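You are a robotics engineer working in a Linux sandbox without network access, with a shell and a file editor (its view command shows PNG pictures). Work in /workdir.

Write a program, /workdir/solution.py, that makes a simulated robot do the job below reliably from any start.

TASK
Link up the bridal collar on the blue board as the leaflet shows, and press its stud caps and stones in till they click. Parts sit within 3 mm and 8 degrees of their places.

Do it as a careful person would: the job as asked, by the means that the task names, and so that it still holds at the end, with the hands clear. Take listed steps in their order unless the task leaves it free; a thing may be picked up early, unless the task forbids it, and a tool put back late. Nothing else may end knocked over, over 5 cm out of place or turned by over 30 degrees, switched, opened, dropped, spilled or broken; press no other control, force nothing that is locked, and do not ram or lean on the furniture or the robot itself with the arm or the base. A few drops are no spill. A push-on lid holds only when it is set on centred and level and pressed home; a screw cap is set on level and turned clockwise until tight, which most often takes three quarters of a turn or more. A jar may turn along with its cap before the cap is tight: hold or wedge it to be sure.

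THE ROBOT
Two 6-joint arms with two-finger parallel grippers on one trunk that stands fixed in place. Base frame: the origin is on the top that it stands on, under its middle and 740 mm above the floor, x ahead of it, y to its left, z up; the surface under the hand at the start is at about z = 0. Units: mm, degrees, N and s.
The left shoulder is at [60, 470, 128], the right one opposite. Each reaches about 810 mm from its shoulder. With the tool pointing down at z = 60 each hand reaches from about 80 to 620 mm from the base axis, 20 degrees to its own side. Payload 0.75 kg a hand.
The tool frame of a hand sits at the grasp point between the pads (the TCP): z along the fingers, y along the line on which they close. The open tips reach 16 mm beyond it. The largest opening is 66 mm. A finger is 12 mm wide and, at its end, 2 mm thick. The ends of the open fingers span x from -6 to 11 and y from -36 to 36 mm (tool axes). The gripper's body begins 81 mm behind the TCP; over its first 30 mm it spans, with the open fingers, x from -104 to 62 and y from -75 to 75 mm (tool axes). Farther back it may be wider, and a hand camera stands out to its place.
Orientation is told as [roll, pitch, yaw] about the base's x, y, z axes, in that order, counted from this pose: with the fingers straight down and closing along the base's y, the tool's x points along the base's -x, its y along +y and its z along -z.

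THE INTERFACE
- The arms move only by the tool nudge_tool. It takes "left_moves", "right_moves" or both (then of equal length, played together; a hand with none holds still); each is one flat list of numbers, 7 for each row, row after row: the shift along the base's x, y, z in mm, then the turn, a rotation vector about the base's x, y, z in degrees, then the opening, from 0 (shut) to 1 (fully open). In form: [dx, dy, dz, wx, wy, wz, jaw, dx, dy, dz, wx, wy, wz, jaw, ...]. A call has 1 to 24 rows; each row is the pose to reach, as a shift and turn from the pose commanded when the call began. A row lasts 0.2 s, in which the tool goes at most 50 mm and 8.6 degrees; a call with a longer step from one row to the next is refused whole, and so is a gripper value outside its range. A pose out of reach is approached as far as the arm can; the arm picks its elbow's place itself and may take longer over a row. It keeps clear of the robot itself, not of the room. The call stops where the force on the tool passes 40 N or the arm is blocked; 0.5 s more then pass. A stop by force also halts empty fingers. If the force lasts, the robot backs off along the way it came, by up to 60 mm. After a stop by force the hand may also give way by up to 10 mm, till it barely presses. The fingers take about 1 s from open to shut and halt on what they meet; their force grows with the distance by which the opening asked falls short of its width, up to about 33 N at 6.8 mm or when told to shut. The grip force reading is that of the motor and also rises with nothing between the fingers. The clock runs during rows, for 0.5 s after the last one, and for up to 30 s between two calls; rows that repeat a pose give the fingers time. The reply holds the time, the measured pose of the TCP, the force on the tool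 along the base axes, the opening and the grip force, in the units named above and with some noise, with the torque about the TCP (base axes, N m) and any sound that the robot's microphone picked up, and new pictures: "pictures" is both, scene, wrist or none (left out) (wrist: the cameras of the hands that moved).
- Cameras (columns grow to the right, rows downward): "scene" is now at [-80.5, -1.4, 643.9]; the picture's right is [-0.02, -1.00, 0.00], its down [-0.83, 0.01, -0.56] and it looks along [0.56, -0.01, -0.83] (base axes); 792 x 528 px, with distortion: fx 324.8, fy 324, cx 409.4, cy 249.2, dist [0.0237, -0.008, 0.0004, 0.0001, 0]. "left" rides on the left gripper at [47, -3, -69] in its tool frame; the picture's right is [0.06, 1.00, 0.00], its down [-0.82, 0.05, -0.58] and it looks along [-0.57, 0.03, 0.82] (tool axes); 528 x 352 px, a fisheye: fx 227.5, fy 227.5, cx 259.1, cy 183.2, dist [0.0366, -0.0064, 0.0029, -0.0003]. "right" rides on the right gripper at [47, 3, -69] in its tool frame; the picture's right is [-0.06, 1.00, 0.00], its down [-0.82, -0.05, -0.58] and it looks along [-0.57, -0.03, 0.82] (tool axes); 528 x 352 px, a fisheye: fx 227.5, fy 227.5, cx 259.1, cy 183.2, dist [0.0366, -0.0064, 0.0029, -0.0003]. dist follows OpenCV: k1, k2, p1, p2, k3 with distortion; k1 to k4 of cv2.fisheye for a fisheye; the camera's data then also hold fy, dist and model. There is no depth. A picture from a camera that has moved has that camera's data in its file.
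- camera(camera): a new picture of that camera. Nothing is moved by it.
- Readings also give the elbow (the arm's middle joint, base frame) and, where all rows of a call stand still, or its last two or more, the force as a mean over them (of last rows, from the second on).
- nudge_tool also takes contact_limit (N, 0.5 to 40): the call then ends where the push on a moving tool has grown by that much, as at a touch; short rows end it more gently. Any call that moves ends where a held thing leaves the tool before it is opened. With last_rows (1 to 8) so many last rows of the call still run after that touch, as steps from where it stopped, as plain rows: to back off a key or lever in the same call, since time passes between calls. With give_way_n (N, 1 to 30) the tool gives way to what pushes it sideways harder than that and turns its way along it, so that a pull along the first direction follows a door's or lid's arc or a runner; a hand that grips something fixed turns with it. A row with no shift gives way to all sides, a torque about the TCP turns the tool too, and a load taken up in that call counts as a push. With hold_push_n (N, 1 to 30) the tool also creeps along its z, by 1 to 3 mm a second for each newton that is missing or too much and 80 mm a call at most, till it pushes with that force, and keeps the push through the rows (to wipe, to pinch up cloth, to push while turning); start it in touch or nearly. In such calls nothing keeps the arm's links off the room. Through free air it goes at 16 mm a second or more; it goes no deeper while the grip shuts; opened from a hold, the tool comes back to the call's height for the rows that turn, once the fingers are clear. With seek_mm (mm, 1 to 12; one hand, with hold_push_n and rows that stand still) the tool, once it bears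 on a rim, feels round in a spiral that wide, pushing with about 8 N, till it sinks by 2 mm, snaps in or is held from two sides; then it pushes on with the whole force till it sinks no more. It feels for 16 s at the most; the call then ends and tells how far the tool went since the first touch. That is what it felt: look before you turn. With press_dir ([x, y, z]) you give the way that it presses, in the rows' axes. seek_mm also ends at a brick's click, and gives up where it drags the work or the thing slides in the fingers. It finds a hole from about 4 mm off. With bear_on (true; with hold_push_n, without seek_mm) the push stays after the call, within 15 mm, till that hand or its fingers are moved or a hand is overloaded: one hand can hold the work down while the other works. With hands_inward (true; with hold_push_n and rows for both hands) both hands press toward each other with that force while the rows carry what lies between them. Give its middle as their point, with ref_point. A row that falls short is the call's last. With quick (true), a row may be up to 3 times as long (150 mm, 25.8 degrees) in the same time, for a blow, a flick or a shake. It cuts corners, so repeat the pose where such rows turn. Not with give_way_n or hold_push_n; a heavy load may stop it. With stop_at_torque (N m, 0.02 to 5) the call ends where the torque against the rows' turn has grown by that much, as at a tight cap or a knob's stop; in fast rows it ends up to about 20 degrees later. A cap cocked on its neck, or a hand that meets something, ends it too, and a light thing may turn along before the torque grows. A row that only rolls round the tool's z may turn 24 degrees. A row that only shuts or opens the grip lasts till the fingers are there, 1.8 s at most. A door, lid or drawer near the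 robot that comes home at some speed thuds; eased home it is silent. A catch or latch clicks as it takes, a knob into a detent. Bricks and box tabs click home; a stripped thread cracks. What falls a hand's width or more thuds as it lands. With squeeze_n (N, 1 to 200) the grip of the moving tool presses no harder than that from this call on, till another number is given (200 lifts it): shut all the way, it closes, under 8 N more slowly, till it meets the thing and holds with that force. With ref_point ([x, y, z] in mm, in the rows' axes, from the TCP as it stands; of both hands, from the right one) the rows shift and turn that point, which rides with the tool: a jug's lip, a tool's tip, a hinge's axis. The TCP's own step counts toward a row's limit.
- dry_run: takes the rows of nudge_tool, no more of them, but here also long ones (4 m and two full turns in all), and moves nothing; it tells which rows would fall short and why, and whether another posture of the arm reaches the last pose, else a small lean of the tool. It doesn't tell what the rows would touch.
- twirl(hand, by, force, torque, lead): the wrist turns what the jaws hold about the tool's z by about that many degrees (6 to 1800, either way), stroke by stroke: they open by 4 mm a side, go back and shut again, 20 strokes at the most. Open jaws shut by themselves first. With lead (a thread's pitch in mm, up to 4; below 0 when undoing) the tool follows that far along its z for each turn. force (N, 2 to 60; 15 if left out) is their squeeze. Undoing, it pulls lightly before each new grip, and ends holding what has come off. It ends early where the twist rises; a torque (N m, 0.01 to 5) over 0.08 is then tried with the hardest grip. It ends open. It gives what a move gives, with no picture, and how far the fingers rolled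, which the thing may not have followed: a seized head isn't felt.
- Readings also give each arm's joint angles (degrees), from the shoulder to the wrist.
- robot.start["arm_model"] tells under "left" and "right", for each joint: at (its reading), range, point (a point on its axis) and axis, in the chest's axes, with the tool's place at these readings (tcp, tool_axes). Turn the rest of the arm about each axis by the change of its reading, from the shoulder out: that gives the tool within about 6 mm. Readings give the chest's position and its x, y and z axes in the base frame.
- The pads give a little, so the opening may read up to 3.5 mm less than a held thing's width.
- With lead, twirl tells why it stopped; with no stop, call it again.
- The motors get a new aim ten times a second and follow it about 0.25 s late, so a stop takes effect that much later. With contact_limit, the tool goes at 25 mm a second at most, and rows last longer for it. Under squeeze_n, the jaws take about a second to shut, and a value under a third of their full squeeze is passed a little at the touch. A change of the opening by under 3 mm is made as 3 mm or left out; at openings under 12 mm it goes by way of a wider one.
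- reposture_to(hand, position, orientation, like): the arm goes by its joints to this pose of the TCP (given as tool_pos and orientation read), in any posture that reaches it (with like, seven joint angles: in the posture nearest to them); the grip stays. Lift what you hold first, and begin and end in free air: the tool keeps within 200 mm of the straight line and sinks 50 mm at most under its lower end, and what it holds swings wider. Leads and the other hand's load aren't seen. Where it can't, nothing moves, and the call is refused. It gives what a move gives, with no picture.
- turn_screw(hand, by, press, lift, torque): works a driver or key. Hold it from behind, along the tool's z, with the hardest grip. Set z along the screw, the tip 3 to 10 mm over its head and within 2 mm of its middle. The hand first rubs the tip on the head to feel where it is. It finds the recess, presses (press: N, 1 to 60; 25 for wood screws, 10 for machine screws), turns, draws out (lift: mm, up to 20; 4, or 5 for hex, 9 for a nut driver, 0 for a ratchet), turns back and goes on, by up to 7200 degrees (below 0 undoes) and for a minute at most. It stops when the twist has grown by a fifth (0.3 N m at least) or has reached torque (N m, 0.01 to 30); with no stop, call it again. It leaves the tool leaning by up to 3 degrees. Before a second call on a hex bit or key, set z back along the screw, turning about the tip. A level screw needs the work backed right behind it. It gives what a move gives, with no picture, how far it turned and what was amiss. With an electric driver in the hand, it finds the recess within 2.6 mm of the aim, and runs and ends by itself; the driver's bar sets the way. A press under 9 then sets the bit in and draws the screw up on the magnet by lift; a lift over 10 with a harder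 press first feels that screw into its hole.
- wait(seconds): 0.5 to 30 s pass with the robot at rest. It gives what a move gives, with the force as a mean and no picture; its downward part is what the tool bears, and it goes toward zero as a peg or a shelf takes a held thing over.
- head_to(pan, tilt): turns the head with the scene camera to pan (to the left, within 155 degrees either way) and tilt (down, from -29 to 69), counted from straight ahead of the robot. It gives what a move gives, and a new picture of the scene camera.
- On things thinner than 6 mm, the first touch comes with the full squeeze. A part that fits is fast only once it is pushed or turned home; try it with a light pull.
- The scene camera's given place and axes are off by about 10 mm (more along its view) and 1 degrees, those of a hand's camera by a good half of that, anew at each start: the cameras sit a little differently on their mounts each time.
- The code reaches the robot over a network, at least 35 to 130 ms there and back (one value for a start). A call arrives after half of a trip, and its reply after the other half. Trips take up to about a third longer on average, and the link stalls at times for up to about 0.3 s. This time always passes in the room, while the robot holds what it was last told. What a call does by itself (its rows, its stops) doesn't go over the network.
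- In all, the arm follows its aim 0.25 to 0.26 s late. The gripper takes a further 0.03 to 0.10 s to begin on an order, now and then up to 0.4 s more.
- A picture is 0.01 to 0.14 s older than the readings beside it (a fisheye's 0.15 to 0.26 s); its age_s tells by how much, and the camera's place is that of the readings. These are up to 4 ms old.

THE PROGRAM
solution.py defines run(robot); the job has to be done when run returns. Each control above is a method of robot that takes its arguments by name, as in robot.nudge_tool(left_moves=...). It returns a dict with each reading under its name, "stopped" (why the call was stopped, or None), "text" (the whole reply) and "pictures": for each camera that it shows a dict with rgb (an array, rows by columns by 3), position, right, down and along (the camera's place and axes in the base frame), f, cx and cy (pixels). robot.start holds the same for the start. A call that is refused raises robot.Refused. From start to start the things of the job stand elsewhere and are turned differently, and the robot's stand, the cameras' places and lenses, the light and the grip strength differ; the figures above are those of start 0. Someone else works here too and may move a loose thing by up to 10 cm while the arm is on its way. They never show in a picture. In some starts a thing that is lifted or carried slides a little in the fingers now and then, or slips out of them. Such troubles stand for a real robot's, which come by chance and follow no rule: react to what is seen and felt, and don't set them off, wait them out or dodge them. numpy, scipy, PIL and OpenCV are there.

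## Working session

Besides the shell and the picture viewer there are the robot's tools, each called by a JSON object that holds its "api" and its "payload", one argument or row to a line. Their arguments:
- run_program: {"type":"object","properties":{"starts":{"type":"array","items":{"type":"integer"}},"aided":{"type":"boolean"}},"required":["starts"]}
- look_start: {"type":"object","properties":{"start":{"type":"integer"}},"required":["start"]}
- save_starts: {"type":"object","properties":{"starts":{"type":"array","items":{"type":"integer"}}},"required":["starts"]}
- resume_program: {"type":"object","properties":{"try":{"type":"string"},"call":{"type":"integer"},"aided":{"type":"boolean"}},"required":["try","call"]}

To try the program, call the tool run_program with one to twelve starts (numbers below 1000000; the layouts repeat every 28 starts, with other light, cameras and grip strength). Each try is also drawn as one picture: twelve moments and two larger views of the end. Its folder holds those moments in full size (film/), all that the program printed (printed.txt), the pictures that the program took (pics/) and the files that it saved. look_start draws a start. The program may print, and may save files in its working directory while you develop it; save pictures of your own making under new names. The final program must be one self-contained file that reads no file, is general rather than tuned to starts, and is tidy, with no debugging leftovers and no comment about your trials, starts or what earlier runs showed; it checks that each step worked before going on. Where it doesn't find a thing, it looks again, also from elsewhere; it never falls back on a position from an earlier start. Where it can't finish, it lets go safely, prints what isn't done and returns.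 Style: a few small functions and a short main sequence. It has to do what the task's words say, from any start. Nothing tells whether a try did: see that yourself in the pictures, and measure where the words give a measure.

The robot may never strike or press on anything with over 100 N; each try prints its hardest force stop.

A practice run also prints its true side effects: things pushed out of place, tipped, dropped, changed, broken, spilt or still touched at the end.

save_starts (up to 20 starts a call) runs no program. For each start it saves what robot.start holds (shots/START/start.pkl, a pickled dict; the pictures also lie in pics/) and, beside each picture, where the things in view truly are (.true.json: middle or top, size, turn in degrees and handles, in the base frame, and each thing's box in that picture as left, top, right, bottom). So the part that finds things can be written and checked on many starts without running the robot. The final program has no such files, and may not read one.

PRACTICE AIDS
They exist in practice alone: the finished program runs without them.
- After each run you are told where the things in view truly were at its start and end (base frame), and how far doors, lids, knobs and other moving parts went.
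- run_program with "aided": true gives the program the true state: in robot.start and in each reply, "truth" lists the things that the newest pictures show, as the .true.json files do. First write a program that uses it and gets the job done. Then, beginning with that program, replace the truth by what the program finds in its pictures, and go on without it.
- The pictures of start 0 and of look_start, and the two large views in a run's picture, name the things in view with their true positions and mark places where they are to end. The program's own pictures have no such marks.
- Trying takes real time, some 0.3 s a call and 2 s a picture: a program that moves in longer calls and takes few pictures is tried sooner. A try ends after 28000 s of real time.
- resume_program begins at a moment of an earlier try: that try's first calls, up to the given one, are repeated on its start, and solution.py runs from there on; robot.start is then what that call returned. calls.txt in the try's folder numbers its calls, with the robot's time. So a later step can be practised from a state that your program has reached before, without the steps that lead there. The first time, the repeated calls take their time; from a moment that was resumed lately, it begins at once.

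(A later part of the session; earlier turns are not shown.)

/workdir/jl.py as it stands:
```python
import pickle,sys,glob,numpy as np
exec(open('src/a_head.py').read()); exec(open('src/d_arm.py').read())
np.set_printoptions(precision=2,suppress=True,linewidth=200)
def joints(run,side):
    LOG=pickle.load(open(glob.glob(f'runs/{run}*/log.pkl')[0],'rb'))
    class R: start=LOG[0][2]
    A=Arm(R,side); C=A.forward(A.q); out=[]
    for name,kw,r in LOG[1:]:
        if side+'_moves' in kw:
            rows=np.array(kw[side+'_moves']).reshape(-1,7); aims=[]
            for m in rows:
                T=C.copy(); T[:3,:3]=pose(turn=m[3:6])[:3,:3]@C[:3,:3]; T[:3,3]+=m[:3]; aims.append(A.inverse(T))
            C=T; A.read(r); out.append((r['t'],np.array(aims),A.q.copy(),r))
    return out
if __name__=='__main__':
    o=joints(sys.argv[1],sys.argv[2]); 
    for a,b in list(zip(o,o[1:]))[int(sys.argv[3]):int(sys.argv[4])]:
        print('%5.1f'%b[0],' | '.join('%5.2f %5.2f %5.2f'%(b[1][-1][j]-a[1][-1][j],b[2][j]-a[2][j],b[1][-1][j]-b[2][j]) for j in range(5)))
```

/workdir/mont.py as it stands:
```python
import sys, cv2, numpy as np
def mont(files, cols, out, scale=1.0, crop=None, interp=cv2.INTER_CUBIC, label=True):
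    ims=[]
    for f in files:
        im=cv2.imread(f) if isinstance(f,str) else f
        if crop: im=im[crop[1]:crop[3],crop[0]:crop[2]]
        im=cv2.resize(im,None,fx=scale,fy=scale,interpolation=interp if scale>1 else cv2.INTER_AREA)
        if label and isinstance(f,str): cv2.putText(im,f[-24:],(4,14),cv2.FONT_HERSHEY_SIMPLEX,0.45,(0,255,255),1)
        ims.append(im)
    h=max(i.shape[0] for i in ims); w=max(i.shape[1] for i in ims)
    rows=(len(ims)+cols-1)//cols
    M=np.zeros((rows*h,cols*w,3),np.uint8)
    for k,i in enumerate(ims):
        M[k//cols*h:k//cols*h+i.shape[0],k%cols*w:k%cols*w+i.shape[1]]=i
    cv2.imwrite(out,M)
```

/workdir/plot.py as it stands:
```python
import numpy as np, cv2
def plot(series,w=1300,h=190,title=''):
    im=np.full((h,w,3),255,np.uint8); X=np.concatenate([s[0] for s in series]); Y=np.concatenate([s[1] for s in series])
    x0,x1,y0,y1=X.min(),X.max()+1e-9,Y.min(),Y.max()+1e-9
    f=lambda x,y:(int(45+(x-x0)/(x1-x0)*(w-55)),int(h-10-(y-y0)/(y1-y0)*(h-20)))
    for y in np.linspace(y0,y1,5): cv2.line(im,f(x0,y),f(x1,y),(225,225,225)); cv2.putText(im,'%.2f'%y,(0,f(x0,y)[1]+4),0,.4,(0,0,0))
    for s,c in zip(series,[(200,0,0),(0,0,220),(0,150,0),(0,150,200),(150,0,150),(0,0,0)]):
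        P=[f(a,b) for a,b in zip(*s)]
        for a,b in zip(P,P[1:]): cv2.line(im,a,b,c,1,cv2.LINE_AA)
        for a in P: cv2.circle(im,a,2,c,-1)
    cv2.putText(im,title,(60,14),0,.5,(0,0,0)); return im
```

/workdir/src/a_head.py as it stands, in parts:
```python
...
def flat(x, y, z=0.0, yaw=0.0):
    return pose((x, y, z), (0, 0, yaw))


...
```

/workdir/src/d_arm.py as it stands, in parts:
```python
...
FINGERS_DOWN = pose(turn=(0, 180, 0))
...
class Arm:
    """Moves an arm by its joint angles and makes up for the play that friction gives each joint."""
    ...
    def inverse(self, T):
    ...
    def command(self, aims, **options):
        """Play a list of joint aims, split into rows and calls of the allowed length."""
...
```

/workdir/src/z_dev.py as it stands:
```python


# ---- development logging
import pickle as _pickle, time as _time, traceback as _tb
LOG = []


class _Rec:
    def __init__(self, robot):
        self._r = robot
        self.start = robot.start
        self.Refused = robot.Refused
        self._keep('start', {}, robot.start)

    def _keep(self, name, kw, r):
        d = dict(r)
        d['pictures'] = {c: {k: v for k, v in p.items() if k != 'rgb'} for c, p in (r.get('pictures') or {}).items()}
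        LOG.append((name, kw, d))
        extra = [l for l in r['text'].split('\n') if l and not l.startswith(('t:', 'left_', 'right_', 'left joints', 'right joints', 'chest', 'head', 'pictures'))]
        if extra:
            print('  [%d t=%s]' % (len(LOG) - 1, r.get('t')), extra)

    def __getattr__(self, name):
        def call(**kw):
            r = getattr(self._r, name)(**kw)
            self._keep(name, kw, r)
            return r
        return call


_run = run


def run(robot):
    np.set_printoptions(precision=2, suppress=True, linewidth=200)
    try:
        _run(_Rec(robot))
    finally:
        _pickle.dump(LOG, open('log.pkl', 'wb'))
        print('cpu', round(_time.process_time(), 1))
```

View /workdir/start0/pics/000_scene.png

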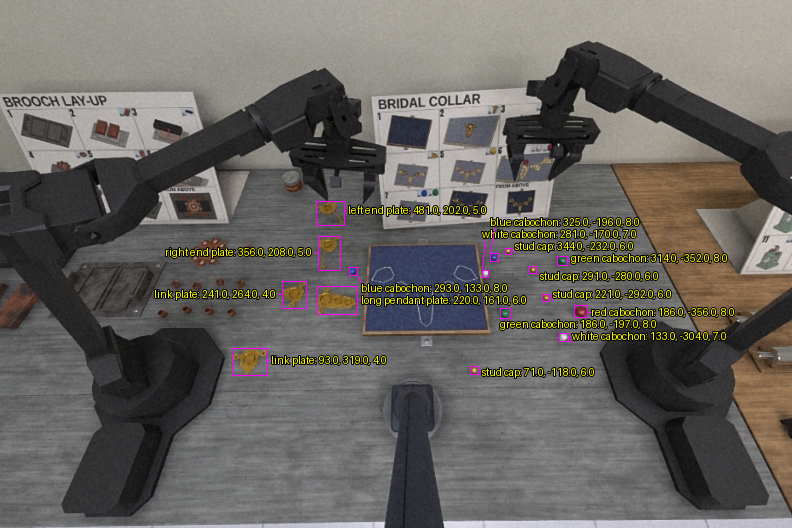

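```bash
cd /workdir && ls runs runs/005_start1 v | head -120; cat ba_board.py explib.py bezfit.py; cat shots/1/pics/000_scene.true.json | head -c 1500; ls shots/1 shots/1/pics
```

```text
runs:
002_start1
004_start1
005_start1
006_start1
007_start1
008_start2
009_start2

runs/005_start1:
calls.txt
film
film.png
log.pkl
pics
printed.txt
solution.py

v:
a.png
b.png
c.png
from geo import *
import sys
p='runs/005_start1/pics/'
files=sorted(f for f in glob.glob(p+'*.png') if 153<=int(f[-12:].split('/')[-1].split('_')[0] if False else f.split('/')[-1][:3])<=240 and 'scene' not in f)
C=[load(f) for f in files]
def rel(P):
    P=np.array(P,float)-(-3,-12.5); a=np.radians(-1.3); return P@np.array([[np.cos(a),np.sin(a)],[-np.sin(a),np.cos(a)]])
link=rel([(-52,-9.5),(-33.5,-20),(-32.5,-30),(-43.5,-48),(-67,-56.5),(-71.5,-31.5),(-61,-14)])
end=rel([(-87,27.5),(-76.5,26),(-66.5,7),(-72,-2),(-90,-11.5),(-115.5,-6),(-105,18)])
x0=np.r_[10.5,-13,16.3,-22,16.3,-45,10.2,-85.5,-94.5,link.ravel(),end.ravel(),99,-99,118]
def polys(x):
    h=x[:8].reshape(4,2); pend=np.r_[h,[[0,x[8]]],h[::-1]*(-1,1)]
    l=x[9:23].reshape(7,2); e=x[23:37].reshape(7,2)
    felt=np.array([(x[39],x[37]),(x[39],x[38]),(-x[39],x[38]),(-x[39],x[37])])
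    return [pend,l,l*(-1,1),e,e*(-1,1),felt]
N=[[max(2,int(np.linalg.norm(a-b)/(2 if k<5 else 6))) for a,b in zip(P,np.roll(P,-1,0))] for k,P in enumerate(polys(x0))]
def samples(x):
    S=[];D=[];K=[]
    for k,P in enumerate(polys(x)):
        for a,b,n in zip(P,np.roll(P,-1,0),N[k]):
            L=np.linalg.norm(b-a); t=np.linspace(1.5/L,1-1.5/L,n)[:,None]; S.append(a+(b-a)*t); D.append(np.tile((b-a)/L,(n,1))); K+=[k]*n
    S=np.concatenate(S);D=np.concatenate(D)
    return np.c_[S,0*S[:,0]],np.c_[D,0*D[:,0]],np.array(K)
def upd(T,d): return mk(d[:3],d[3:])@T
def measure(c,T,x,w):
    S,D,K=samples(x); uv=proj(c,app(T,S)); t=proj(c,app(T,S+0.1*D))-uv; t/=np.linalg.norm(t,axis=1)[:,None]; n=np.c_[t[:,1],-t[:,0]]
    s=np.arange(-w-4,w+4.01,0.25); Q=uv[:,None]+n[:,None]*s[None,:,None]
    im=c['rgb'].astype(np.float32)
    pr=np.stack([ndi.map_coordinates(im[...,i],[Q[...,1],Q[...,0]],order=1,mode='constant') for i in range(3)],-1)
    g=pr[...,0]; ridge=ndi.gaussian_filter1d(g,4,axis=1)-ndi.gaussian_filter1d(g,12,axis=1)
    ch=pr[...,0]-pr[...,2]; edge=np.abs(ndi.gaussian_filter1d(ch,4,axis=1,order=1))*8
    f=np.where((K==5)[:,None],edge,ridge); f[:,:16]=0; f[:,-16:]=0
    i=f.argmax(1).clip(1,len(s)-2); r=np.arange(len(i)); a,b,cc=f[r,i-1],f[r,i],f[r,i+1]
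    off=s[i]+0.25*0.5*(a-cc)/(a-2*b+cc-1e-9)
    ok=(b>10)&(np.abs(off)<w-0.3)&(pr.sum(-1).min(1)>60)&(app(T,S)[:,2]>10)
    ok&=(pr[...,2]-pr[...,0]).max(1)>12
    return ok,uv+n*off[:,None],n
if __name__=='__main__':
    B=mk((280-12.5,-30+3,12),(0,0,-90+1.3))
    Ts=[]
    for c in C:
        T=inv(campose(c))@B
        im=c['rgb'].astype(np.float32); g=im[...,0]
        m=(cv2.GaussianBlur(g,(0,0),0.7)-cv2.medianBlur(c['rgb'][...,0].copy(),11)>25)&(cv2.medianBlur(c['rgb'][...,2].copy(),11).astype(int)-cv2.medianBlur(c['rgb'][...,0].copy(),11)>12)
        dt=ndi.distance_transform_edt(~m); S,D,K=samples(x0); S=S[K<5]
        best=None
        for dx in (-8,0,8):
          for dy in (-8,0,8):
            T0=T@mk((dx,dy,0))
            def f(d):
                uv=proj(c,app(upd(T0,d),S)); return np.r_[ndi.map_coordinates(dt,[uv[:,1],uv[:,0]],order=1,mode='constant',cval=12).clip(0,12),d*0.1]
            r=least_squares(f,np.zeros(6),loss='cauchy',f_scale=3,diff_step=None,x_scale=1,max_nfev=30)
            if best is None or r.cost<best[0]: best=(r.cost,upd(T0,r.x))
        Ts.append(best[1])
    x=x0.copy()
    for it,w in enumerate((6,4,3,2,2,2)):
        M=[measure(c,T,x,w) for c,T in zip(C,Ts)]
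        def res(i,T,x):
            ok,q,n=M[i]; S,_,K=samples(x); return (((proj(C[i],app(T,S))-q)*n).sum(1)*np.where(K==5,0.4,1))[ok]
        for gn in range(3):
            nx=len(x); H=np.zeros((nx+6*len(C),)*2); g=np.zeros(len(H)); rs=[]
            for i,T in enumerate(Ts):
                r=res(i,T,x); rs.append(r)
                J=np.stack([(res(i,T,x+np.eye(nx)[k]*1e-3)-r)/1e-3 for k in range(nx)]+[(res(i,upd(T,np.eye(6)[k]*1e-3),x)-r)/1e-3 for k in range(6)],1)
                W=1/(1+(r/(0.15*w))**2); idx=np.r_[:nx,nx+6*i:nx+6*i+6]
                H[np.ix_(idx,idx)]+=J.T@(J*W[:,None]); g[idx]+=J.T@(W*r)
            H+=np.eye(len(H))*1e-3; H[39,39]+=1e8; 
            v=np.zeros(len(H)); v[37]=v[38]=1; H+=1e8*np.outer(v,v)
            d=-np.linalg.solve(H,g); x+=d[:nx]; Ts=[upd(T,d[nx+6*i:nx+6*i+6]) for i,T in enumerate(Ts)]
        print(w,[(len(r),round(1.48*np.median(np.abs(r)),2)) for r in rs] if it in(0,5) else '')
    np.set_printoptions(precision=2,suppress=True,linewidth=200)
    for P in polys(x): print(P.tolist().__repr__()[:0],P.round(2).tolist())
    pickle.dump((x,files,Ts),open('ba_board.pkl','wb'))
    for c,T in zip(C,Ts):
        W=campose(c)@T; print(c['path'][-13:],W[:3,3],Rot.from_matrix(W[:3,:3]).as_euler('zyx',degrees=True),np.array(c['position']))
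import numpy as np, pickle, cv2
from scipy.spatial.transform import Rotation as Rot
LOG=[]
class Arm:
    def __init__(s,robot,side):
        s.robot=robot; s.side=side; s.r=robot.start; s.jaw=1.
        s.p,s.R=s.pose()
    def pose(s):
        return np.array(s.r[s.side+'_tool_pos']), Rot.from_euler('xyz',s.r[s.side+'_orientation'],degrees=True)
    def path(s,poses,jaw=None,pic=None,tag='',**kw):
        if jaw is not None: s.jaw=jaw
        rows=[]
        for p,R in poses: rows+=list(p-s.p)+list((R*s.R.inv()).as_rotvec(degrees=True))+[s.jaw]
        if pic: kw['pictures']=pic
        s.r=s.robot.nudge_tool(**{s.side+'_moves':[float(x) for x in rows]},**kw)
        s.p,s.R=poses[-1]
        LOG.append((s.side,tag,s.p.copy(),s.R.as_matrix(),s.r))
        extra=[l for l in s.r['text'].split('\n') if not l.startswith(('t:','left','right','chest','head','pictures'))]
        if extra: print(len(LOG),extra)
        return s.r
    def go(s,p,e=None,hold=0,**kw):
        p=np.array(p,float); R=s.R if e is None else e if isinstance(e,Rot) else Rot.from_euler('xyz',e,degrees=True)
        d=p-s.p; w=(R*s.R.inv()).as_rotvec(degrees=True)
        n=int(max(1,np.ceil(np.linalg.norm(d)/35),np.ceil(np.linalg.norm(w)/8)))
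        return s.path([(s.p+d*i/n,Rot.from_rotvec(w*i/n,degrees=True)*s.R) for i in list(range(1,n+1))+[n]*hold],**kw)
from geo import *
from scipy.optimize import minimize
D=[(k,load(f),T@mk((0,0,-1.35))) for k,f,T in pickle.load(open('ba_plate.pkl','rb'))]
for k,c,T in D: c['g']=ndi.gaussian_filter(np.log(c['rgb'][...,:2].mean(2)+10),0.5)
def score(kinds,x,y,ri,ro,h,hi,t,tf):
    tot=0
    for k,c,T in D:
        if k not in kinds: continue
        cam=inv(T)[:3,3]; d=cam[:2]-(x,y); 
        if np.hypot(*d)<25: continue
        a=np.arctan2(d[1],d[0])+np.radians(np.linspace(-75,75,31))
        for r,z,far,sg in ((ro,t,0,-1),(ro,h,0,1),(ri,hi,1,1),(ri,tf,1,-1)):
            b=a+far*np.pi; P=np.c_[x+r*np.cos(b),y+r*np.sin(b),0*b+z]; uv=proj(c,app(T,P))
            tn=np.gradient(uv,axis=0); n=np.c_[tn[:,1],-tn[:,0]]; n/=np.linalg.norm(n,axis=1)[:,None]
            n*=np.sign(((proj(c,app(T,P+(0,0,.1)))-uv)*n).sum(1))[:,None]
            f=lambda q: ndi.map_coordinates(c['g'],[q[:,1],q[:,0]],order=3,prefilter=False)
            tot+=sg*(f(uv+n*.7)-f(uv-n*.7)).mean()
    return tot
for kinds,y,r in ((['pendant'],-4.7,11.2),(['pendant'],-33,6.7),(['pendant'],-56.2,6.7),(['link'],-8,9.7),(['left'],-8,8.2),(['right'],-8,8.2)):
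    o=minimize(lambda p:-score(kinds,*p),[0,y,r,r+1.2,7.7,7.3,2,2],method='Powell',options=dict(xtol=1e-2,ftol=1e-4),bounds=[(-1,1),(y-1.5,y+1.5),(r-1,r+1),(r,r+2),(6.5,9),(6,9),(1,3),(1,3.5)])
    print(kinds,o.x,round(o.fun,2))
# stones
W=pickle.load(open('cams005.pkl','rb'))
from ov import overlay,circ
from mont import mont
def sil(prof,cen,T,n=48):
    cam=inv(T)[:3,3]-cen; a=np.linspace(0,2*np.pi,72,endpoint=False)
    P=np.concatenate([np.c_[r*np.cos(a),r*np.sin(a),0*a+z] for r,z in prof])+cen
    return P
ims=[]
for n,cen,R,H,hc in ((248,(285,-262),6,11,8),(257,(190,-292),11,16,10),(265,(392,-233),6.5,14,10),(274,(256,-211),9.5,16,10),(282,(331,-216),8,15,10)):
    f=f'runs/005_start1/pics/{n}_right.png'; c=load(f); T=inv(W[f]); im=c['rgb'].astype(np.float32)
    col=ndi.gaussian_filter(im,(0.6,0.6,0)); ch=np.abs(col-col.mean(2,keepdims=True)).sum(2) if n!=265 else col.mean(2)
    def hull(p):
        x,y,z,R,hc=p; t=np.linspace(0,np.pi/2,10); prof=[(R,0)]+list(zip(R*np.cos(t),hc+(H-hc)*np.sin(t)))
        P=sil(prof,np.array([x,y,z]),T); uv=proj(c,app(T,P)); u0=uv.mean(0); a=np.linspace(0,2*np.pi,60,endpoint=False); N=np.c_[np.cos(a),np.sin(a)]
        i=(uv@N.T).argmax(0); return P[i],uv[i],N
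    p=np.array([*cen,0,R,hc],float)
    for w in (6,3,2,2):
        P,uv,N=hull(p); s=np.arange(-w-2,w+2.01,.25); Q=uv[:,None]+N[:,None]*s[None,:,None]
        pr=ndi.map_coordinates(ch,[Q[...,1],Q[...,0]],order=1); g=-ndi.gaussian_filter1d(pr,2,axis=1,order=1)[:,8:-8]; q=uv+N*s[8:-8][g.argmax(1)][:,None]
        p=least_squares(lambda p:np.r_[((hull(p)[1]-q)*N).sum(1),(p[3]-R)*30],p,loss='soft_l1',f_scale=.3).x
    print(n,p,np.abs(((hull(p)[1]-q)*N).sum(1)).mean())
    ims.append(overlay(c,T,[(hull(p)[0],(255,255,0)),(circ(*p[:2],p[2]+p[4],p[3]),(0,255,255))],[*p[:2],8],36,5))
mont(ims,5,'v/a.png')
{"time_s": 0.0, "things": [{"name": "long pendant plate", "centre": [220.0, 197.0, 6.0], "size": [66.0, 86.0, 11.0], "yaw": -148.0, "tilt": 0, "foot_top_z": [0.0, 11.0], "box": [291, 256, 336, 290]}, {"name": "left end plate", "centre": [428.0, 313.0, 5.0], "size": [99.0, 61.0, 12.0], "yaw": 163.0, "tilt": 0, "foot_top_z": [-1.0, 11.0], "box": [256, 174, 295, 208]}, {"name": "right end plate", "centre": [344.0, 181.0, 5.0], "size": [99.0, 61.0, 12.0], "yaw": -86.0, "tilt": 0, "foot_top_z": [-1.0, 11.0], "box": [305, 208, 353, 236]}, {"name": "link plate", "centre": [116.0, 322.0, 4.0], "size": [66.0, 50.0, 8.0], "yaw": 134.0, "tilt": 0, "foot_top_z": [0.0, 8.0], "box": [216, 319, 253, 349]}, {"name": "link plate", "centre": [295.0, 315.0, 4.0], "size": [66.0, 50.0, 8.0], "yaw": 77.0, "tilt": 0, "foot_top_z": [0.0, 8.0], "box": [239, 231, 271, 254]}, {"name": "stud cap", "centre": [396.0, 43.0, 6.0], "size": [12.0, 12.0, 11.0], "yaw": 116.0, "tilt": 0, "foot_top_z": [0.0, 11.0], "box": [394, 198, 400, 205]}, {"name": "stud cap", "centre": [294.0, -386.0, 6.0], "size": [12.0, 12.0, 11.0], "yaw": 29.0, "tilt": 0, "foot_top_z": [0.0, 11.0], "box": [612, 242, 620, 250]}, {"name":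 "stud cap", "centre": [204.0, -455.0, 6.0], "size": [12.0, 12.0, 11.0], "yaw": -76.0, "tilt": 0, "foot_top_z": [0.0, 11.0], "box": [663, 285, 673, 294]}, {"name": "stud cap", "centre": [285.0, -262.0, 6.0], "size": [12.0, 12.0, 11.0], "yaw": 41.0, "tilt": 0, "foot_top_z": [0.0, 11.0], "box": [548, 246, 55shots/1:
pics
start.pkl

shots/1/pics:
000_left.json
000_left.png
000_left.true.json
000_right.json
000_right.png
000_right.true.json
000_scene.json
000_scene.png
000_scene.true.json
```

```bash
cd /workdir && python -c "
from mont import mont
p='runs/005_start1/pics/'
import glob
fs=[glob.glob(p+'%03d_*.png'%n)[0] for n in (7,15,45,82,119,153,248,257,265)]
mont(fs,3,'v/a.png')
"; ls runs/005_start1/pics | grep png | tr '\n' ' '
```

```text
000_left.png 000_right.png 000_scene.png 002_scene.png 004_left.png 007_left.png 011_left.png 015_left.png 018_left.png 022_left.png 026_left.png 030_left.png 033_left.png 037_left.png 040_scene.png 042_left.png 045_left.png 049_left.png 053_left.png 056_left.png 060_left.png 063_left.png 067_left.png 071_left.png 075_left.png 077_scene.png 079_left.png 082_left.png 086_left.png 090_left.png 093_left.png 097_left.png 101_left.png 105_left.png 108_left.png 112_left.png 114_scene.png 116_left.png 119_left.png 123_left.png 126_left.png 130_left.png 133_left.png 137_left.png 140_left.png 144_left.png 147_left.png 153_left.png 157_left.png 160_left.png 163_left.png 167_left.png 170_left.png 173_left.png 177_left.png 180_left.png 184_left.png 187_left.png 190_left.png 193_left.png 195_left.png 199_right.png 202_right.png 205_right.png 209_right.png 212_right.png 215_right.png 218_right.png 222_right.png 225_right.png 228_right.png 232_right.png 235_right.png 238_right.png 240_right.png 245_right.png 248_right.png 253_right.png 257_right.png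 262_right.png 265_right.png 271_right.png 274_right.png 279_right.png 282_right.png 
```

View /workdir/v/a.png

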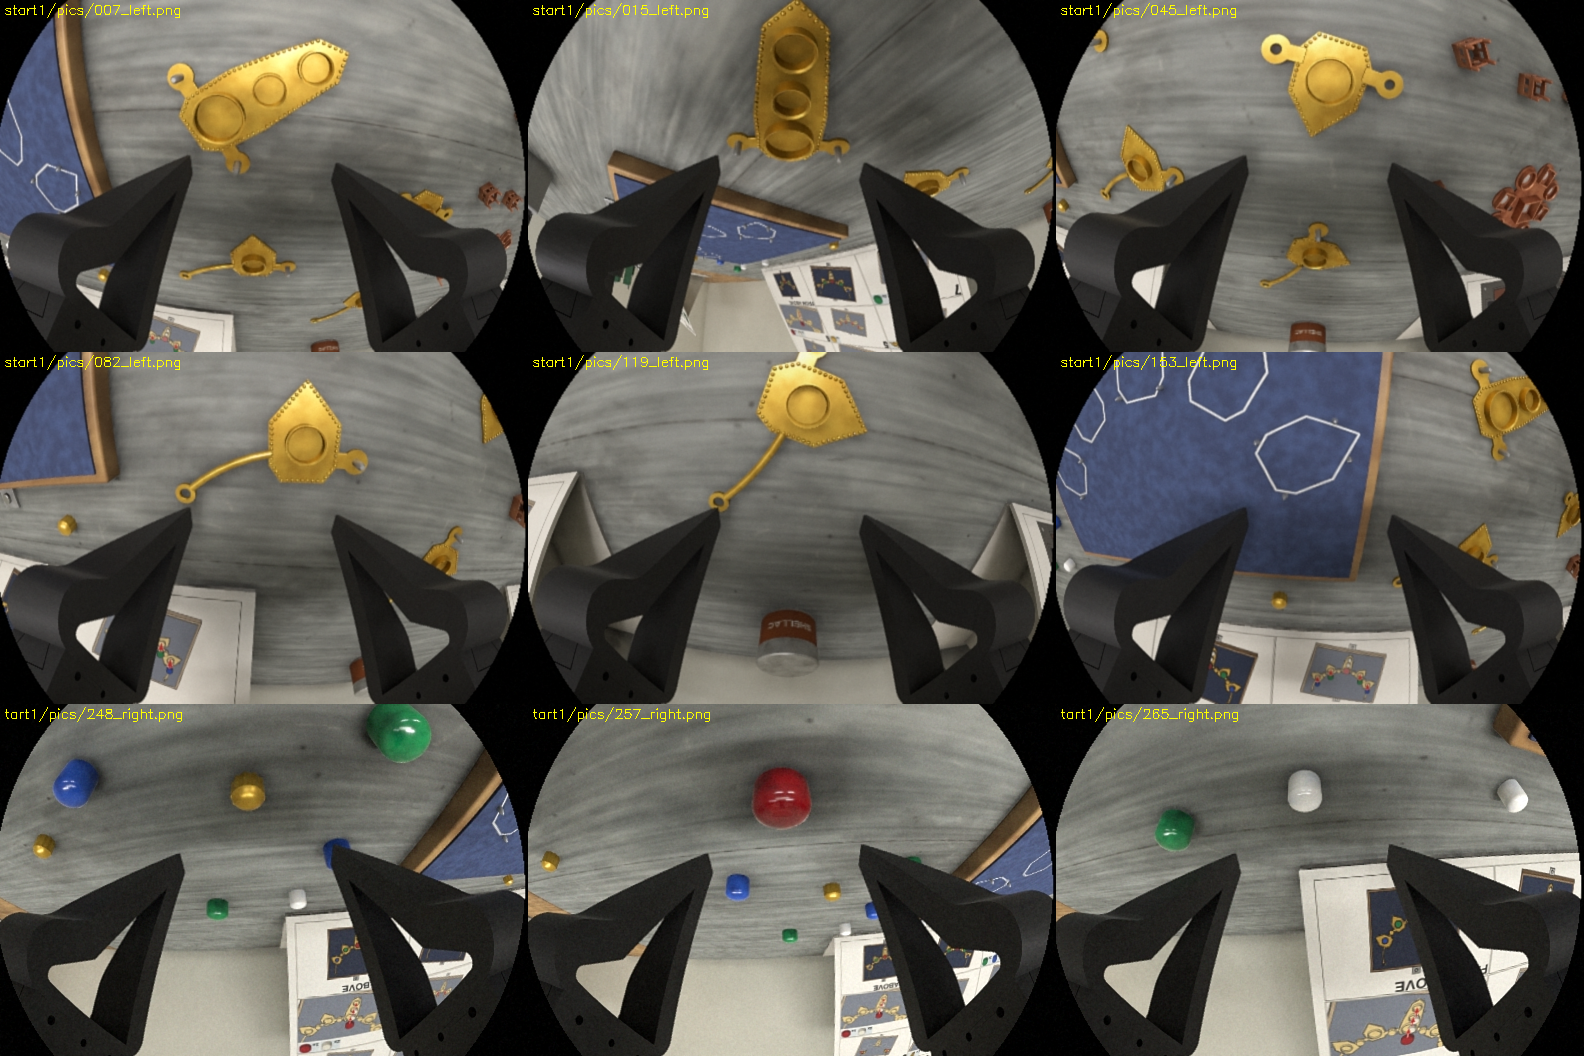

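```bash
cd /workdir && sed -n 10,16p runs/009_start2/calls.txt | cut -c1-400; python - <<'E'
from jl import *
o=joints('009','right')
for t,a,q,r in o[8:45]:
    print('%5.1f'%t, a[-1], q-a[-1], r['right_joint angles'], r['right_tool_pos'], r['right_orientation'])
E
```

```text
10 10.0 s nudge_tool
11 10.8 s nudge_tool
12 11.7 s nudge_tool
13 12.5 s nudge_tool
14 13.3 s nudge_tool
15 14.1 s nudge_tool
16 14.9 s nudge_tool
  9.2 [65.14 21.9  86.45 -0.   71.65  5.14] [-0.28 -0.4   1.16  0.33 -0.69 -0.18] [64.9, 21.5, 0.0, 87.7, 0.4, 71.0, 4.9] [249.6, -63.5, 87.4] [0.3, 0.1, 59.8]
 10.0 [65.14 21.9  86.45 -0.   71.65  5.14] [-0.28 -0.4   1.16  0.33 -0.69 -0.18] [64.9, 21.5, 0.0, 87.7, 0.4, 71.0, 4.9] [249.6, -63.5, 87.4] [0.3, 0.1, 59.8]
 10.8 [65.14 21.9  86.45 -0.   71.65  5.14] [-0.26 -0.39  1.16  0.33 -0.7  -0.17] [64.9, 21.5, 0.0, 87.7, 0.4, 71.0, 4.9] [249.5, -63.4, 87.3] [0.3, 0.1, 59.8]
 11.7 [65.14 21.9  86.45 -0.   71.65  5.14] [-0.26 -0.39  1.16  0.33 -0.7  -0.17] [64.9, 21.5, 0.0, 87.7, 0.4, 71.0, 4.9] [249.5, -63.4, 87.3] [0.3, 0.1, 59.8]
 12.5 [65.18 22.02 86.51  0.05 71.7   5.14] [-0.34 -0.51  1.13  0.37 -0.88 -0.24] [64.9, 21.5, 0.0, 87.7, 0.4, 70.9, 4.9] [249.6, -63.1, 87.2] [0.4, 0.0, 59.8]
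 13.3 [65.22 22.14 86.57  0.1  71.75  5.14] [-0.33 -0.62  1.12  0.33 -0.9  -0.2 ] [64.9, 21.5, 0.0, 87.7, 0.5, 70.9, 4.9] [249.1, -63.3, 86.8] [0.4, 0.1, 59.8]
 14.1 [65.26 22.26 86.63  0.15 71.8   5.14] [-0.22 -0.52  1.03  0.33 -0.64 -0.05] [65.0, 21.7, 0.0, 87.7, 0.5, 71.2, 5.0] [247.4, -63.7, 85.3] [0.4, 0.6, 59.8]
 14.9 [65.3  22.38 86.69  0.2  71.85  5.14] [-0.28 -0.54  0.96  0.29 -0.69 -0.08] [65.0, 21.9, 0.0, 87.6, 0.5, 71.2, 5.0] [247.5, -63.8, 84.5] [0.4, 0.7, 59.8]
 15.7 [65.34 22.5  86.75  0.25 71.9   5.14] [-0.22 -0.53  0.85  0.25 -0.71 -0.18] [65.1, 21.9, 0.0, 87.6, 0.5, 71.2, 4.8] [246.8, -63.4, 83.8] [0.4, 0.8, 60.0]
 16.5 [65.38 22.62 86.81  0.3  71.95  5.14] [-0.28 -0.4   0.88  0.24 -0.6  -0.22] [65.1, 22.3, 0.0, 87.6, 0.6, 71.5, 4.9] [246.3, -64.5, 81.4] [0.4, 1.3, 60.0]
 17.3 [65.42 22.74 86.87  0.35 72.    5.14] [-0.27 -0.52  0.82  0.19 -0.65 -0.16] [65.2, 22.3, 0.0, 87.6, 0.5, 71.5, 5.0] [245.9, -64.3, 81.4] [0.4, 1.3, 60.0]
 18.1 [65.46 22.86 86.93  0.4  72.05  5.14] [-0.28 -0.56  0.66  0.26 -0.59 -0.17] [65.2, 22.3, 0.0, 87.6, 0.6, 71.5, 5.0] [245.4, -64.0, 81.3] [0.5, 1.4, 60.0]
 18.9 [65.5  22.98 86.99  0.45 72.1   5.14] [-0.27 -0.6   0.7   0.23 -0.62 -0.13] [65.3, 22.4, 0.0, 87.7, 0.6, 71.5, 5.1] [244.7, -64.4, 80.2] [0.5, 1.6, 60.0]
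 19.7 [65.54 23.1  87.05  0.5  72.15  5.14] [-0.15 -0.73  0.77  0.08 -0.78  0.06] [65.4, 22.4, 0.0, 87.7, 0.6, 71.5, 5.2] [243.8, -64.3, 79.6] [0.4, 1.6, 60.0]
 20.5 [65.58 23.22 87.11  0.55 72.2   5.14] [-0.21 -0.52  0.69  0.41 -0.57  0.03] [65.4, 22.7, 0.0, 87.8, 0.9, 71.7, 5.2] [242.3, -64.8, 77.2] [0.7, 2.2, 59.9]
 21.3 [65.62 23.34 87.17  0.6  72.25  5.14] [-0.24 -0.51  0.63  0.38 -0.45 -0.07] [65.4, 22.8, 0.0, 87.8, 1.0, 71.8, 5.0] [241.9, -65.4, 76.2] [0.7, 2.5, 60.0]
 22.1 [65.66 23.46 87.23  0.65 72.3   5.14] [-0.28 -0.64  0.63  0.33 -0.55 -0.07] [65.4, 22.9, 0.0, 87.8, 1.0, 71.9, 5.0] [241.8, -65.5, 76.0] [0.7, 2.5, 60.0]
 22.9 [65.7  23.58 87.29  0.7  72.35  5.14] [-0.21 -0.57  0.61  0.31 -0.54 -0.07] [65.5, 23.0, 0.0, 87.9, 1.0, 71.8, 5.0] [240.7, -65.7, 74.3] [0.7, 2.8, 60.1]
 24.0 [65.74 23.7  87.35  0.75 72.4   5.14] [-0.14 -0.6   0.66  0.18 -0.58 -0.04] [65.6, 23.1, 0.0, 88.0, 1.0, 71.9, 5.0] [239.9, -66.1, 73.1] [0.6, 3.0, 60.2]
 24.8 [65.78 23.82 87.41  0.8  72.45  5.14] [-0.2  -0.59  0.61  0.15 -0.47 -0.06] [65.6, 23.2, 0.0, 88.0, 1.0, 72.0, 5.1] [239.6, -66.8, 72.1] [0.6, 3.3, 60.2]
 25.6 [65.82 23.94 87.47  0.85 72.5   5.14] [-0.15 -0.57  0.62  0.13 -0.53  0.02] [65.7, 23.4, 0.0, 88.1, 1.0, 72.0, 5.2] [238.7, -66.9, 70.7] [0.6, 3.5, 60.2]
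 26.5 [65.86 24.06 87.53  0.9  72.55  5.14] [-0.12 -0.61  0.84  0.02 -0.53  0.1 ] [65.7, 23.4, 0.0, 88.4, 1.0, 72.0, 5.2] [237.7, -68.4, 68.8] [0.5, 3.9, 60.2]
 27.3 [65.9  24.18 87.59  0.95 72.6   5.14] [-0.2  -0.74  0.85  0.18 -0.65  0.1 ] [65.7, 23.5, 0.0, 88.4, 1.1, 72.0, 5.2] [237.3, -68.3, 68.6] [0.7, 3.9, 60.1]
 28.1 [65.94 24.3  87.65  1.   72.65  5.14] [-0.24 -0.51  0.88  0.42 -0.48  0.11] [65.7, 23.8, 0.0, 88.4, 1.4, 72.3, 5.2] [235.7, -69.4, 65.5] [0.9, 4.6, 60.0]
 28.9 [65.98 24.42 87.71  1.05 72.7   5.14] [-0.28 -0.63  0.82  0.37 -0.53  0.11] [65.7, 23.8, 0.0, 88.4, 1.4, 72.3, 5.2] [235.7, -69.4, 65.5] [0.9, 4.6, 60.0]
 29.7 [66.02 24.54 87.77  1.1  72.75  5.14] [-0.28 -0.6   0.76  0.34 -0.43  0.04] [65.7, 24.0, 0.0, 88.4, 1.4, 72.5, 5.1] [235.1, -69.9, 64.4] [0.9, 4.9, 60.1]
 30.6 [66.06 24.66 87.83  1.15 72.8   5.14] [-0.15 -0.67  0.59  0.3  -0.32  0.01] [65.9, 24.0, 0.0, 88.4, 1.4, 72.5, 5.1] [233.9, -69.4, 64.6] [0.9, 5.0, 60.3]
 31.4 [66.1  24.78 87.89  1.2  72.85  5.14] [-0.19 -0.8   0.7   0.25 -0.53  0.01] [65.9, 24.0, 0.0, 88.5, 1.4, 72.4, 5.1] [233.7, -69.7, 63.8] [0.9, 5.0, 60.3]
 32.2 [66.14 24.9  87.95  1.25 72.9   5.14] [-0.2  -0.64  0.69  0.13 -0.6   0.06] [65.9, 24.3, 0.0, 88.5, 1.4, 72.4, 5.1] [233.5, -70.2, 61.5] [0.8, 5.3, 60.3]
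 33.0 [66.18 25.02 88.01  1.3  72.95  5.14] [-0.13 -0.58  0.59  0.1  -0.59  0.06] [66.0, 24.4, 0.0, 88.6, 1.4, 72.4, 5.2] [232.6, -70.0, 60.3] [0.8, 5.5, 60.4]
 33.8 [66.22 25.14 88.07  1.35 73.    5.14] [-0.15 -0.25  0.49  0.34 -0.37  0.09] [66.0, 24.9, 0.0, 88.6, 1.7, 72.7, 5.2] [231.1, -70.7, 57.2] [1.0, 6.2, 60.3]
 34.6 [66.26 25.26 88.13  1.4  73.05  5.14] [-0.19 -0.32  0.39  0.3  -0.34  0.09] [66.0, 24.9, 0.0, 88.6, 1.7, 72.7, 5.1] [231.0, -70.8, 57.0] [1.0, 6.3, 60.3]
 35.4 [66.3  25.38 88.19  1.45 73.1   5.14] [-0.23 -0.5   0.63  0.26 -0.62  0.08] [66.0, 24.9, 0.0, 88.8, 1.8, 72.6, 5.1] [230.7, -71.5, 56.1] [1.0, 6.3, 60.3]
 36.2 [66.34 25.5  88.25  1.5  73.15  5.14] [-0.15 -0.54  0.64  0.23 -0.62  0.1 ] [66.2, 25.0, 0.0, 88.8, 1.8, 72.6, 5.1] [229.5, -71.7, 55.2] [1.0, 6.5, 60.4]
 37.0 [66.3  25.38 88.19  1.45 73.1   5.14] [-0.12 -0.37  0.66  0.39 -0.5   0.05] [66.2, 25.0, 0.0, 88.8, 1.8, 72.7, 5.1] [229.2, -71.7, 55.0] [1.1, 6.6, 60.4]
 37.9 [66.26 25.26 88.13  1.4  73.05  5.14] [-0.08 -0.26  0.76  0.45 -0.38  0.05] [66.2, 25.0, 0.0, 88.9, 1.8, 72.8, 5.1] [229.0, -72.1, 54.9] [1.1, 6.7, 60.4]
 38.7 [66.22 25.14 88.07  1.35 73.    5.14] [-0.04 -0.11  0.8   0.49 -0.43  0.05] [66.2, 25.0, 0.0, 88.9, 1.8, 72.6, 5.1] [229.2, -71.7, 54.8] [1.1, 6.6, 60.4]
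```

```bash
cd /workdir && cat > t_servo.py <<'E'
def run(robot):
    A=Arm(robot,'right')
    G=flat(250,-60,90,60)@FINGERS_DOWN
    q0=A.inverse(G); A.command([q0,q0])
    for j,st in ((0,.04),(4,.06),(3,.06),(2,.08),(1,.15)):
        for k in list(range(0,22))+list(range(22,-1,-1)): A.command([q0+np.eye(6)[j]*st*k])
E
cat src/a_head.py src/d_arm.py t_servo.py src/z_dev.py > solution.py
```

```text
(no output)
```

{"api": "run_program", "payload": {
  "starts": [2]
}}

```text
start 2: the program ran to its end; ended at 187 s after 226 calls; force stops 0; side effects: none; picture: runs/010_start2/film.png
truly, at the start (base frame, mm): long pendant plate middle [47.0, 126.0, 6.0], turned 161.0 degrees; left end plate middle [495.0, 305.0, 5.0], turned -98.0 degrees; right end plate middle [367.0, 168.0, 5.0], turned -3.0 degrees; link plate middle [91.0, 319.0, 4.0], turned -125.0 degrees; link plate middle [219.0, 250.0, 4.0], turned -70.0 degrees; stud cap middle [230.0, -201.0, 6.0], turned -25.0 degrees; stud cap middle [301.0, -404.0, 6.0], turned 103.0 degrees; stud cap middle [411.0, -144.0, 6.0], turned 149.0 degrees; stud cap middle [293.0, -268.0, 6.0], turned -24.0 degrees; red cabochon middle [171.0, -295.0, 8.0], turned -93.0 degrees; white cabochon middle [194.0, -223.0, 7.0], turned -93.0 degrees; white cabochon middle [402.0, -376.0, 7.0], turned 2.0 degrees; green cabochon middle [30.0, -181.0, 8.0], turned 150.0 degrees; green cabochon middle [248.0, -312.0, 8.0], turned -2.0 degrees; blue cabochon middle [365.0, -317.0, 8.0], turned 152.0 degrees; blue cabochon middle [87.0, -107.0, 8.0], turned 178.0 degrees
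truly, at the end (base frame, mm): long pendant plate middle [47.0, 126.0, 6.0], turned 161.0 degrees; left end plate middle [495.0, 305.0, 5.0], turned -98.0 degrees; right end plate middle [367.0, 168.0, 5.0], turned -3.0 degrees; link plate middle [91.0, 319.0, 4.0], turned -125.0 degrees; link plate middle [219.0, 250.0, 4.0], turned -70.0 degrees; stud cap middle [230.0, -201.0, 6.0], turned -25.0 degrees; stud cap middle [301.0, -404.0, 6.0], turned 103.0 degrees; stud cap middle [411.0, -144.0, 6.0], turned 149.0 degrees; stud cap middle [293.0, -268.0, 6.0], turned -24.0 degrees; red cabochon middle [171.0, -295.0, 8.0], turned -93.0 degrees; white cabochon middle [194.0, -223.0, 7.0], turned -93.0 degrees; white cabochon middle [402.0, -376.0, 7.0], turned 2.0 degrees; green cabochon middle [30.0, -181.0, 8.0], turned 150.0 degrees; green cabochon middle [248.0, -312.0, 8.0], turned -2.0 degrees; blue cabochon middle [365.0, -317.0, 8.0], turned 152.0 degrees; blue cabochon middle [87.0, -107.0, 8.0], turned 178.0 degrees
cpu 0.7
```

```bash
cd /workdir && python - <<'E'
from jl import *
from plot import plot
o=joints('010','right')[1:]
ims=[]
for i,j in enumerate((0,4,3,2,1)):
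    s=o[45*i:45*i+45]
    a=np.array([x[1][-1] for x in s]); q=np.array([x[2] for x in s]); n=np.arange(len(s))
    ims.append(plot([(n,a[:,j]-a[0,j])]+[(n,q[:,j]-a[0,j])]+[(n,q[:,k]-q[0,k]) for k in range(5) if k!=j],title='joint %d'%j))
cv2.imwrite('v/a.png',np.vstack(ims))
E
```

```text
(no output)
```

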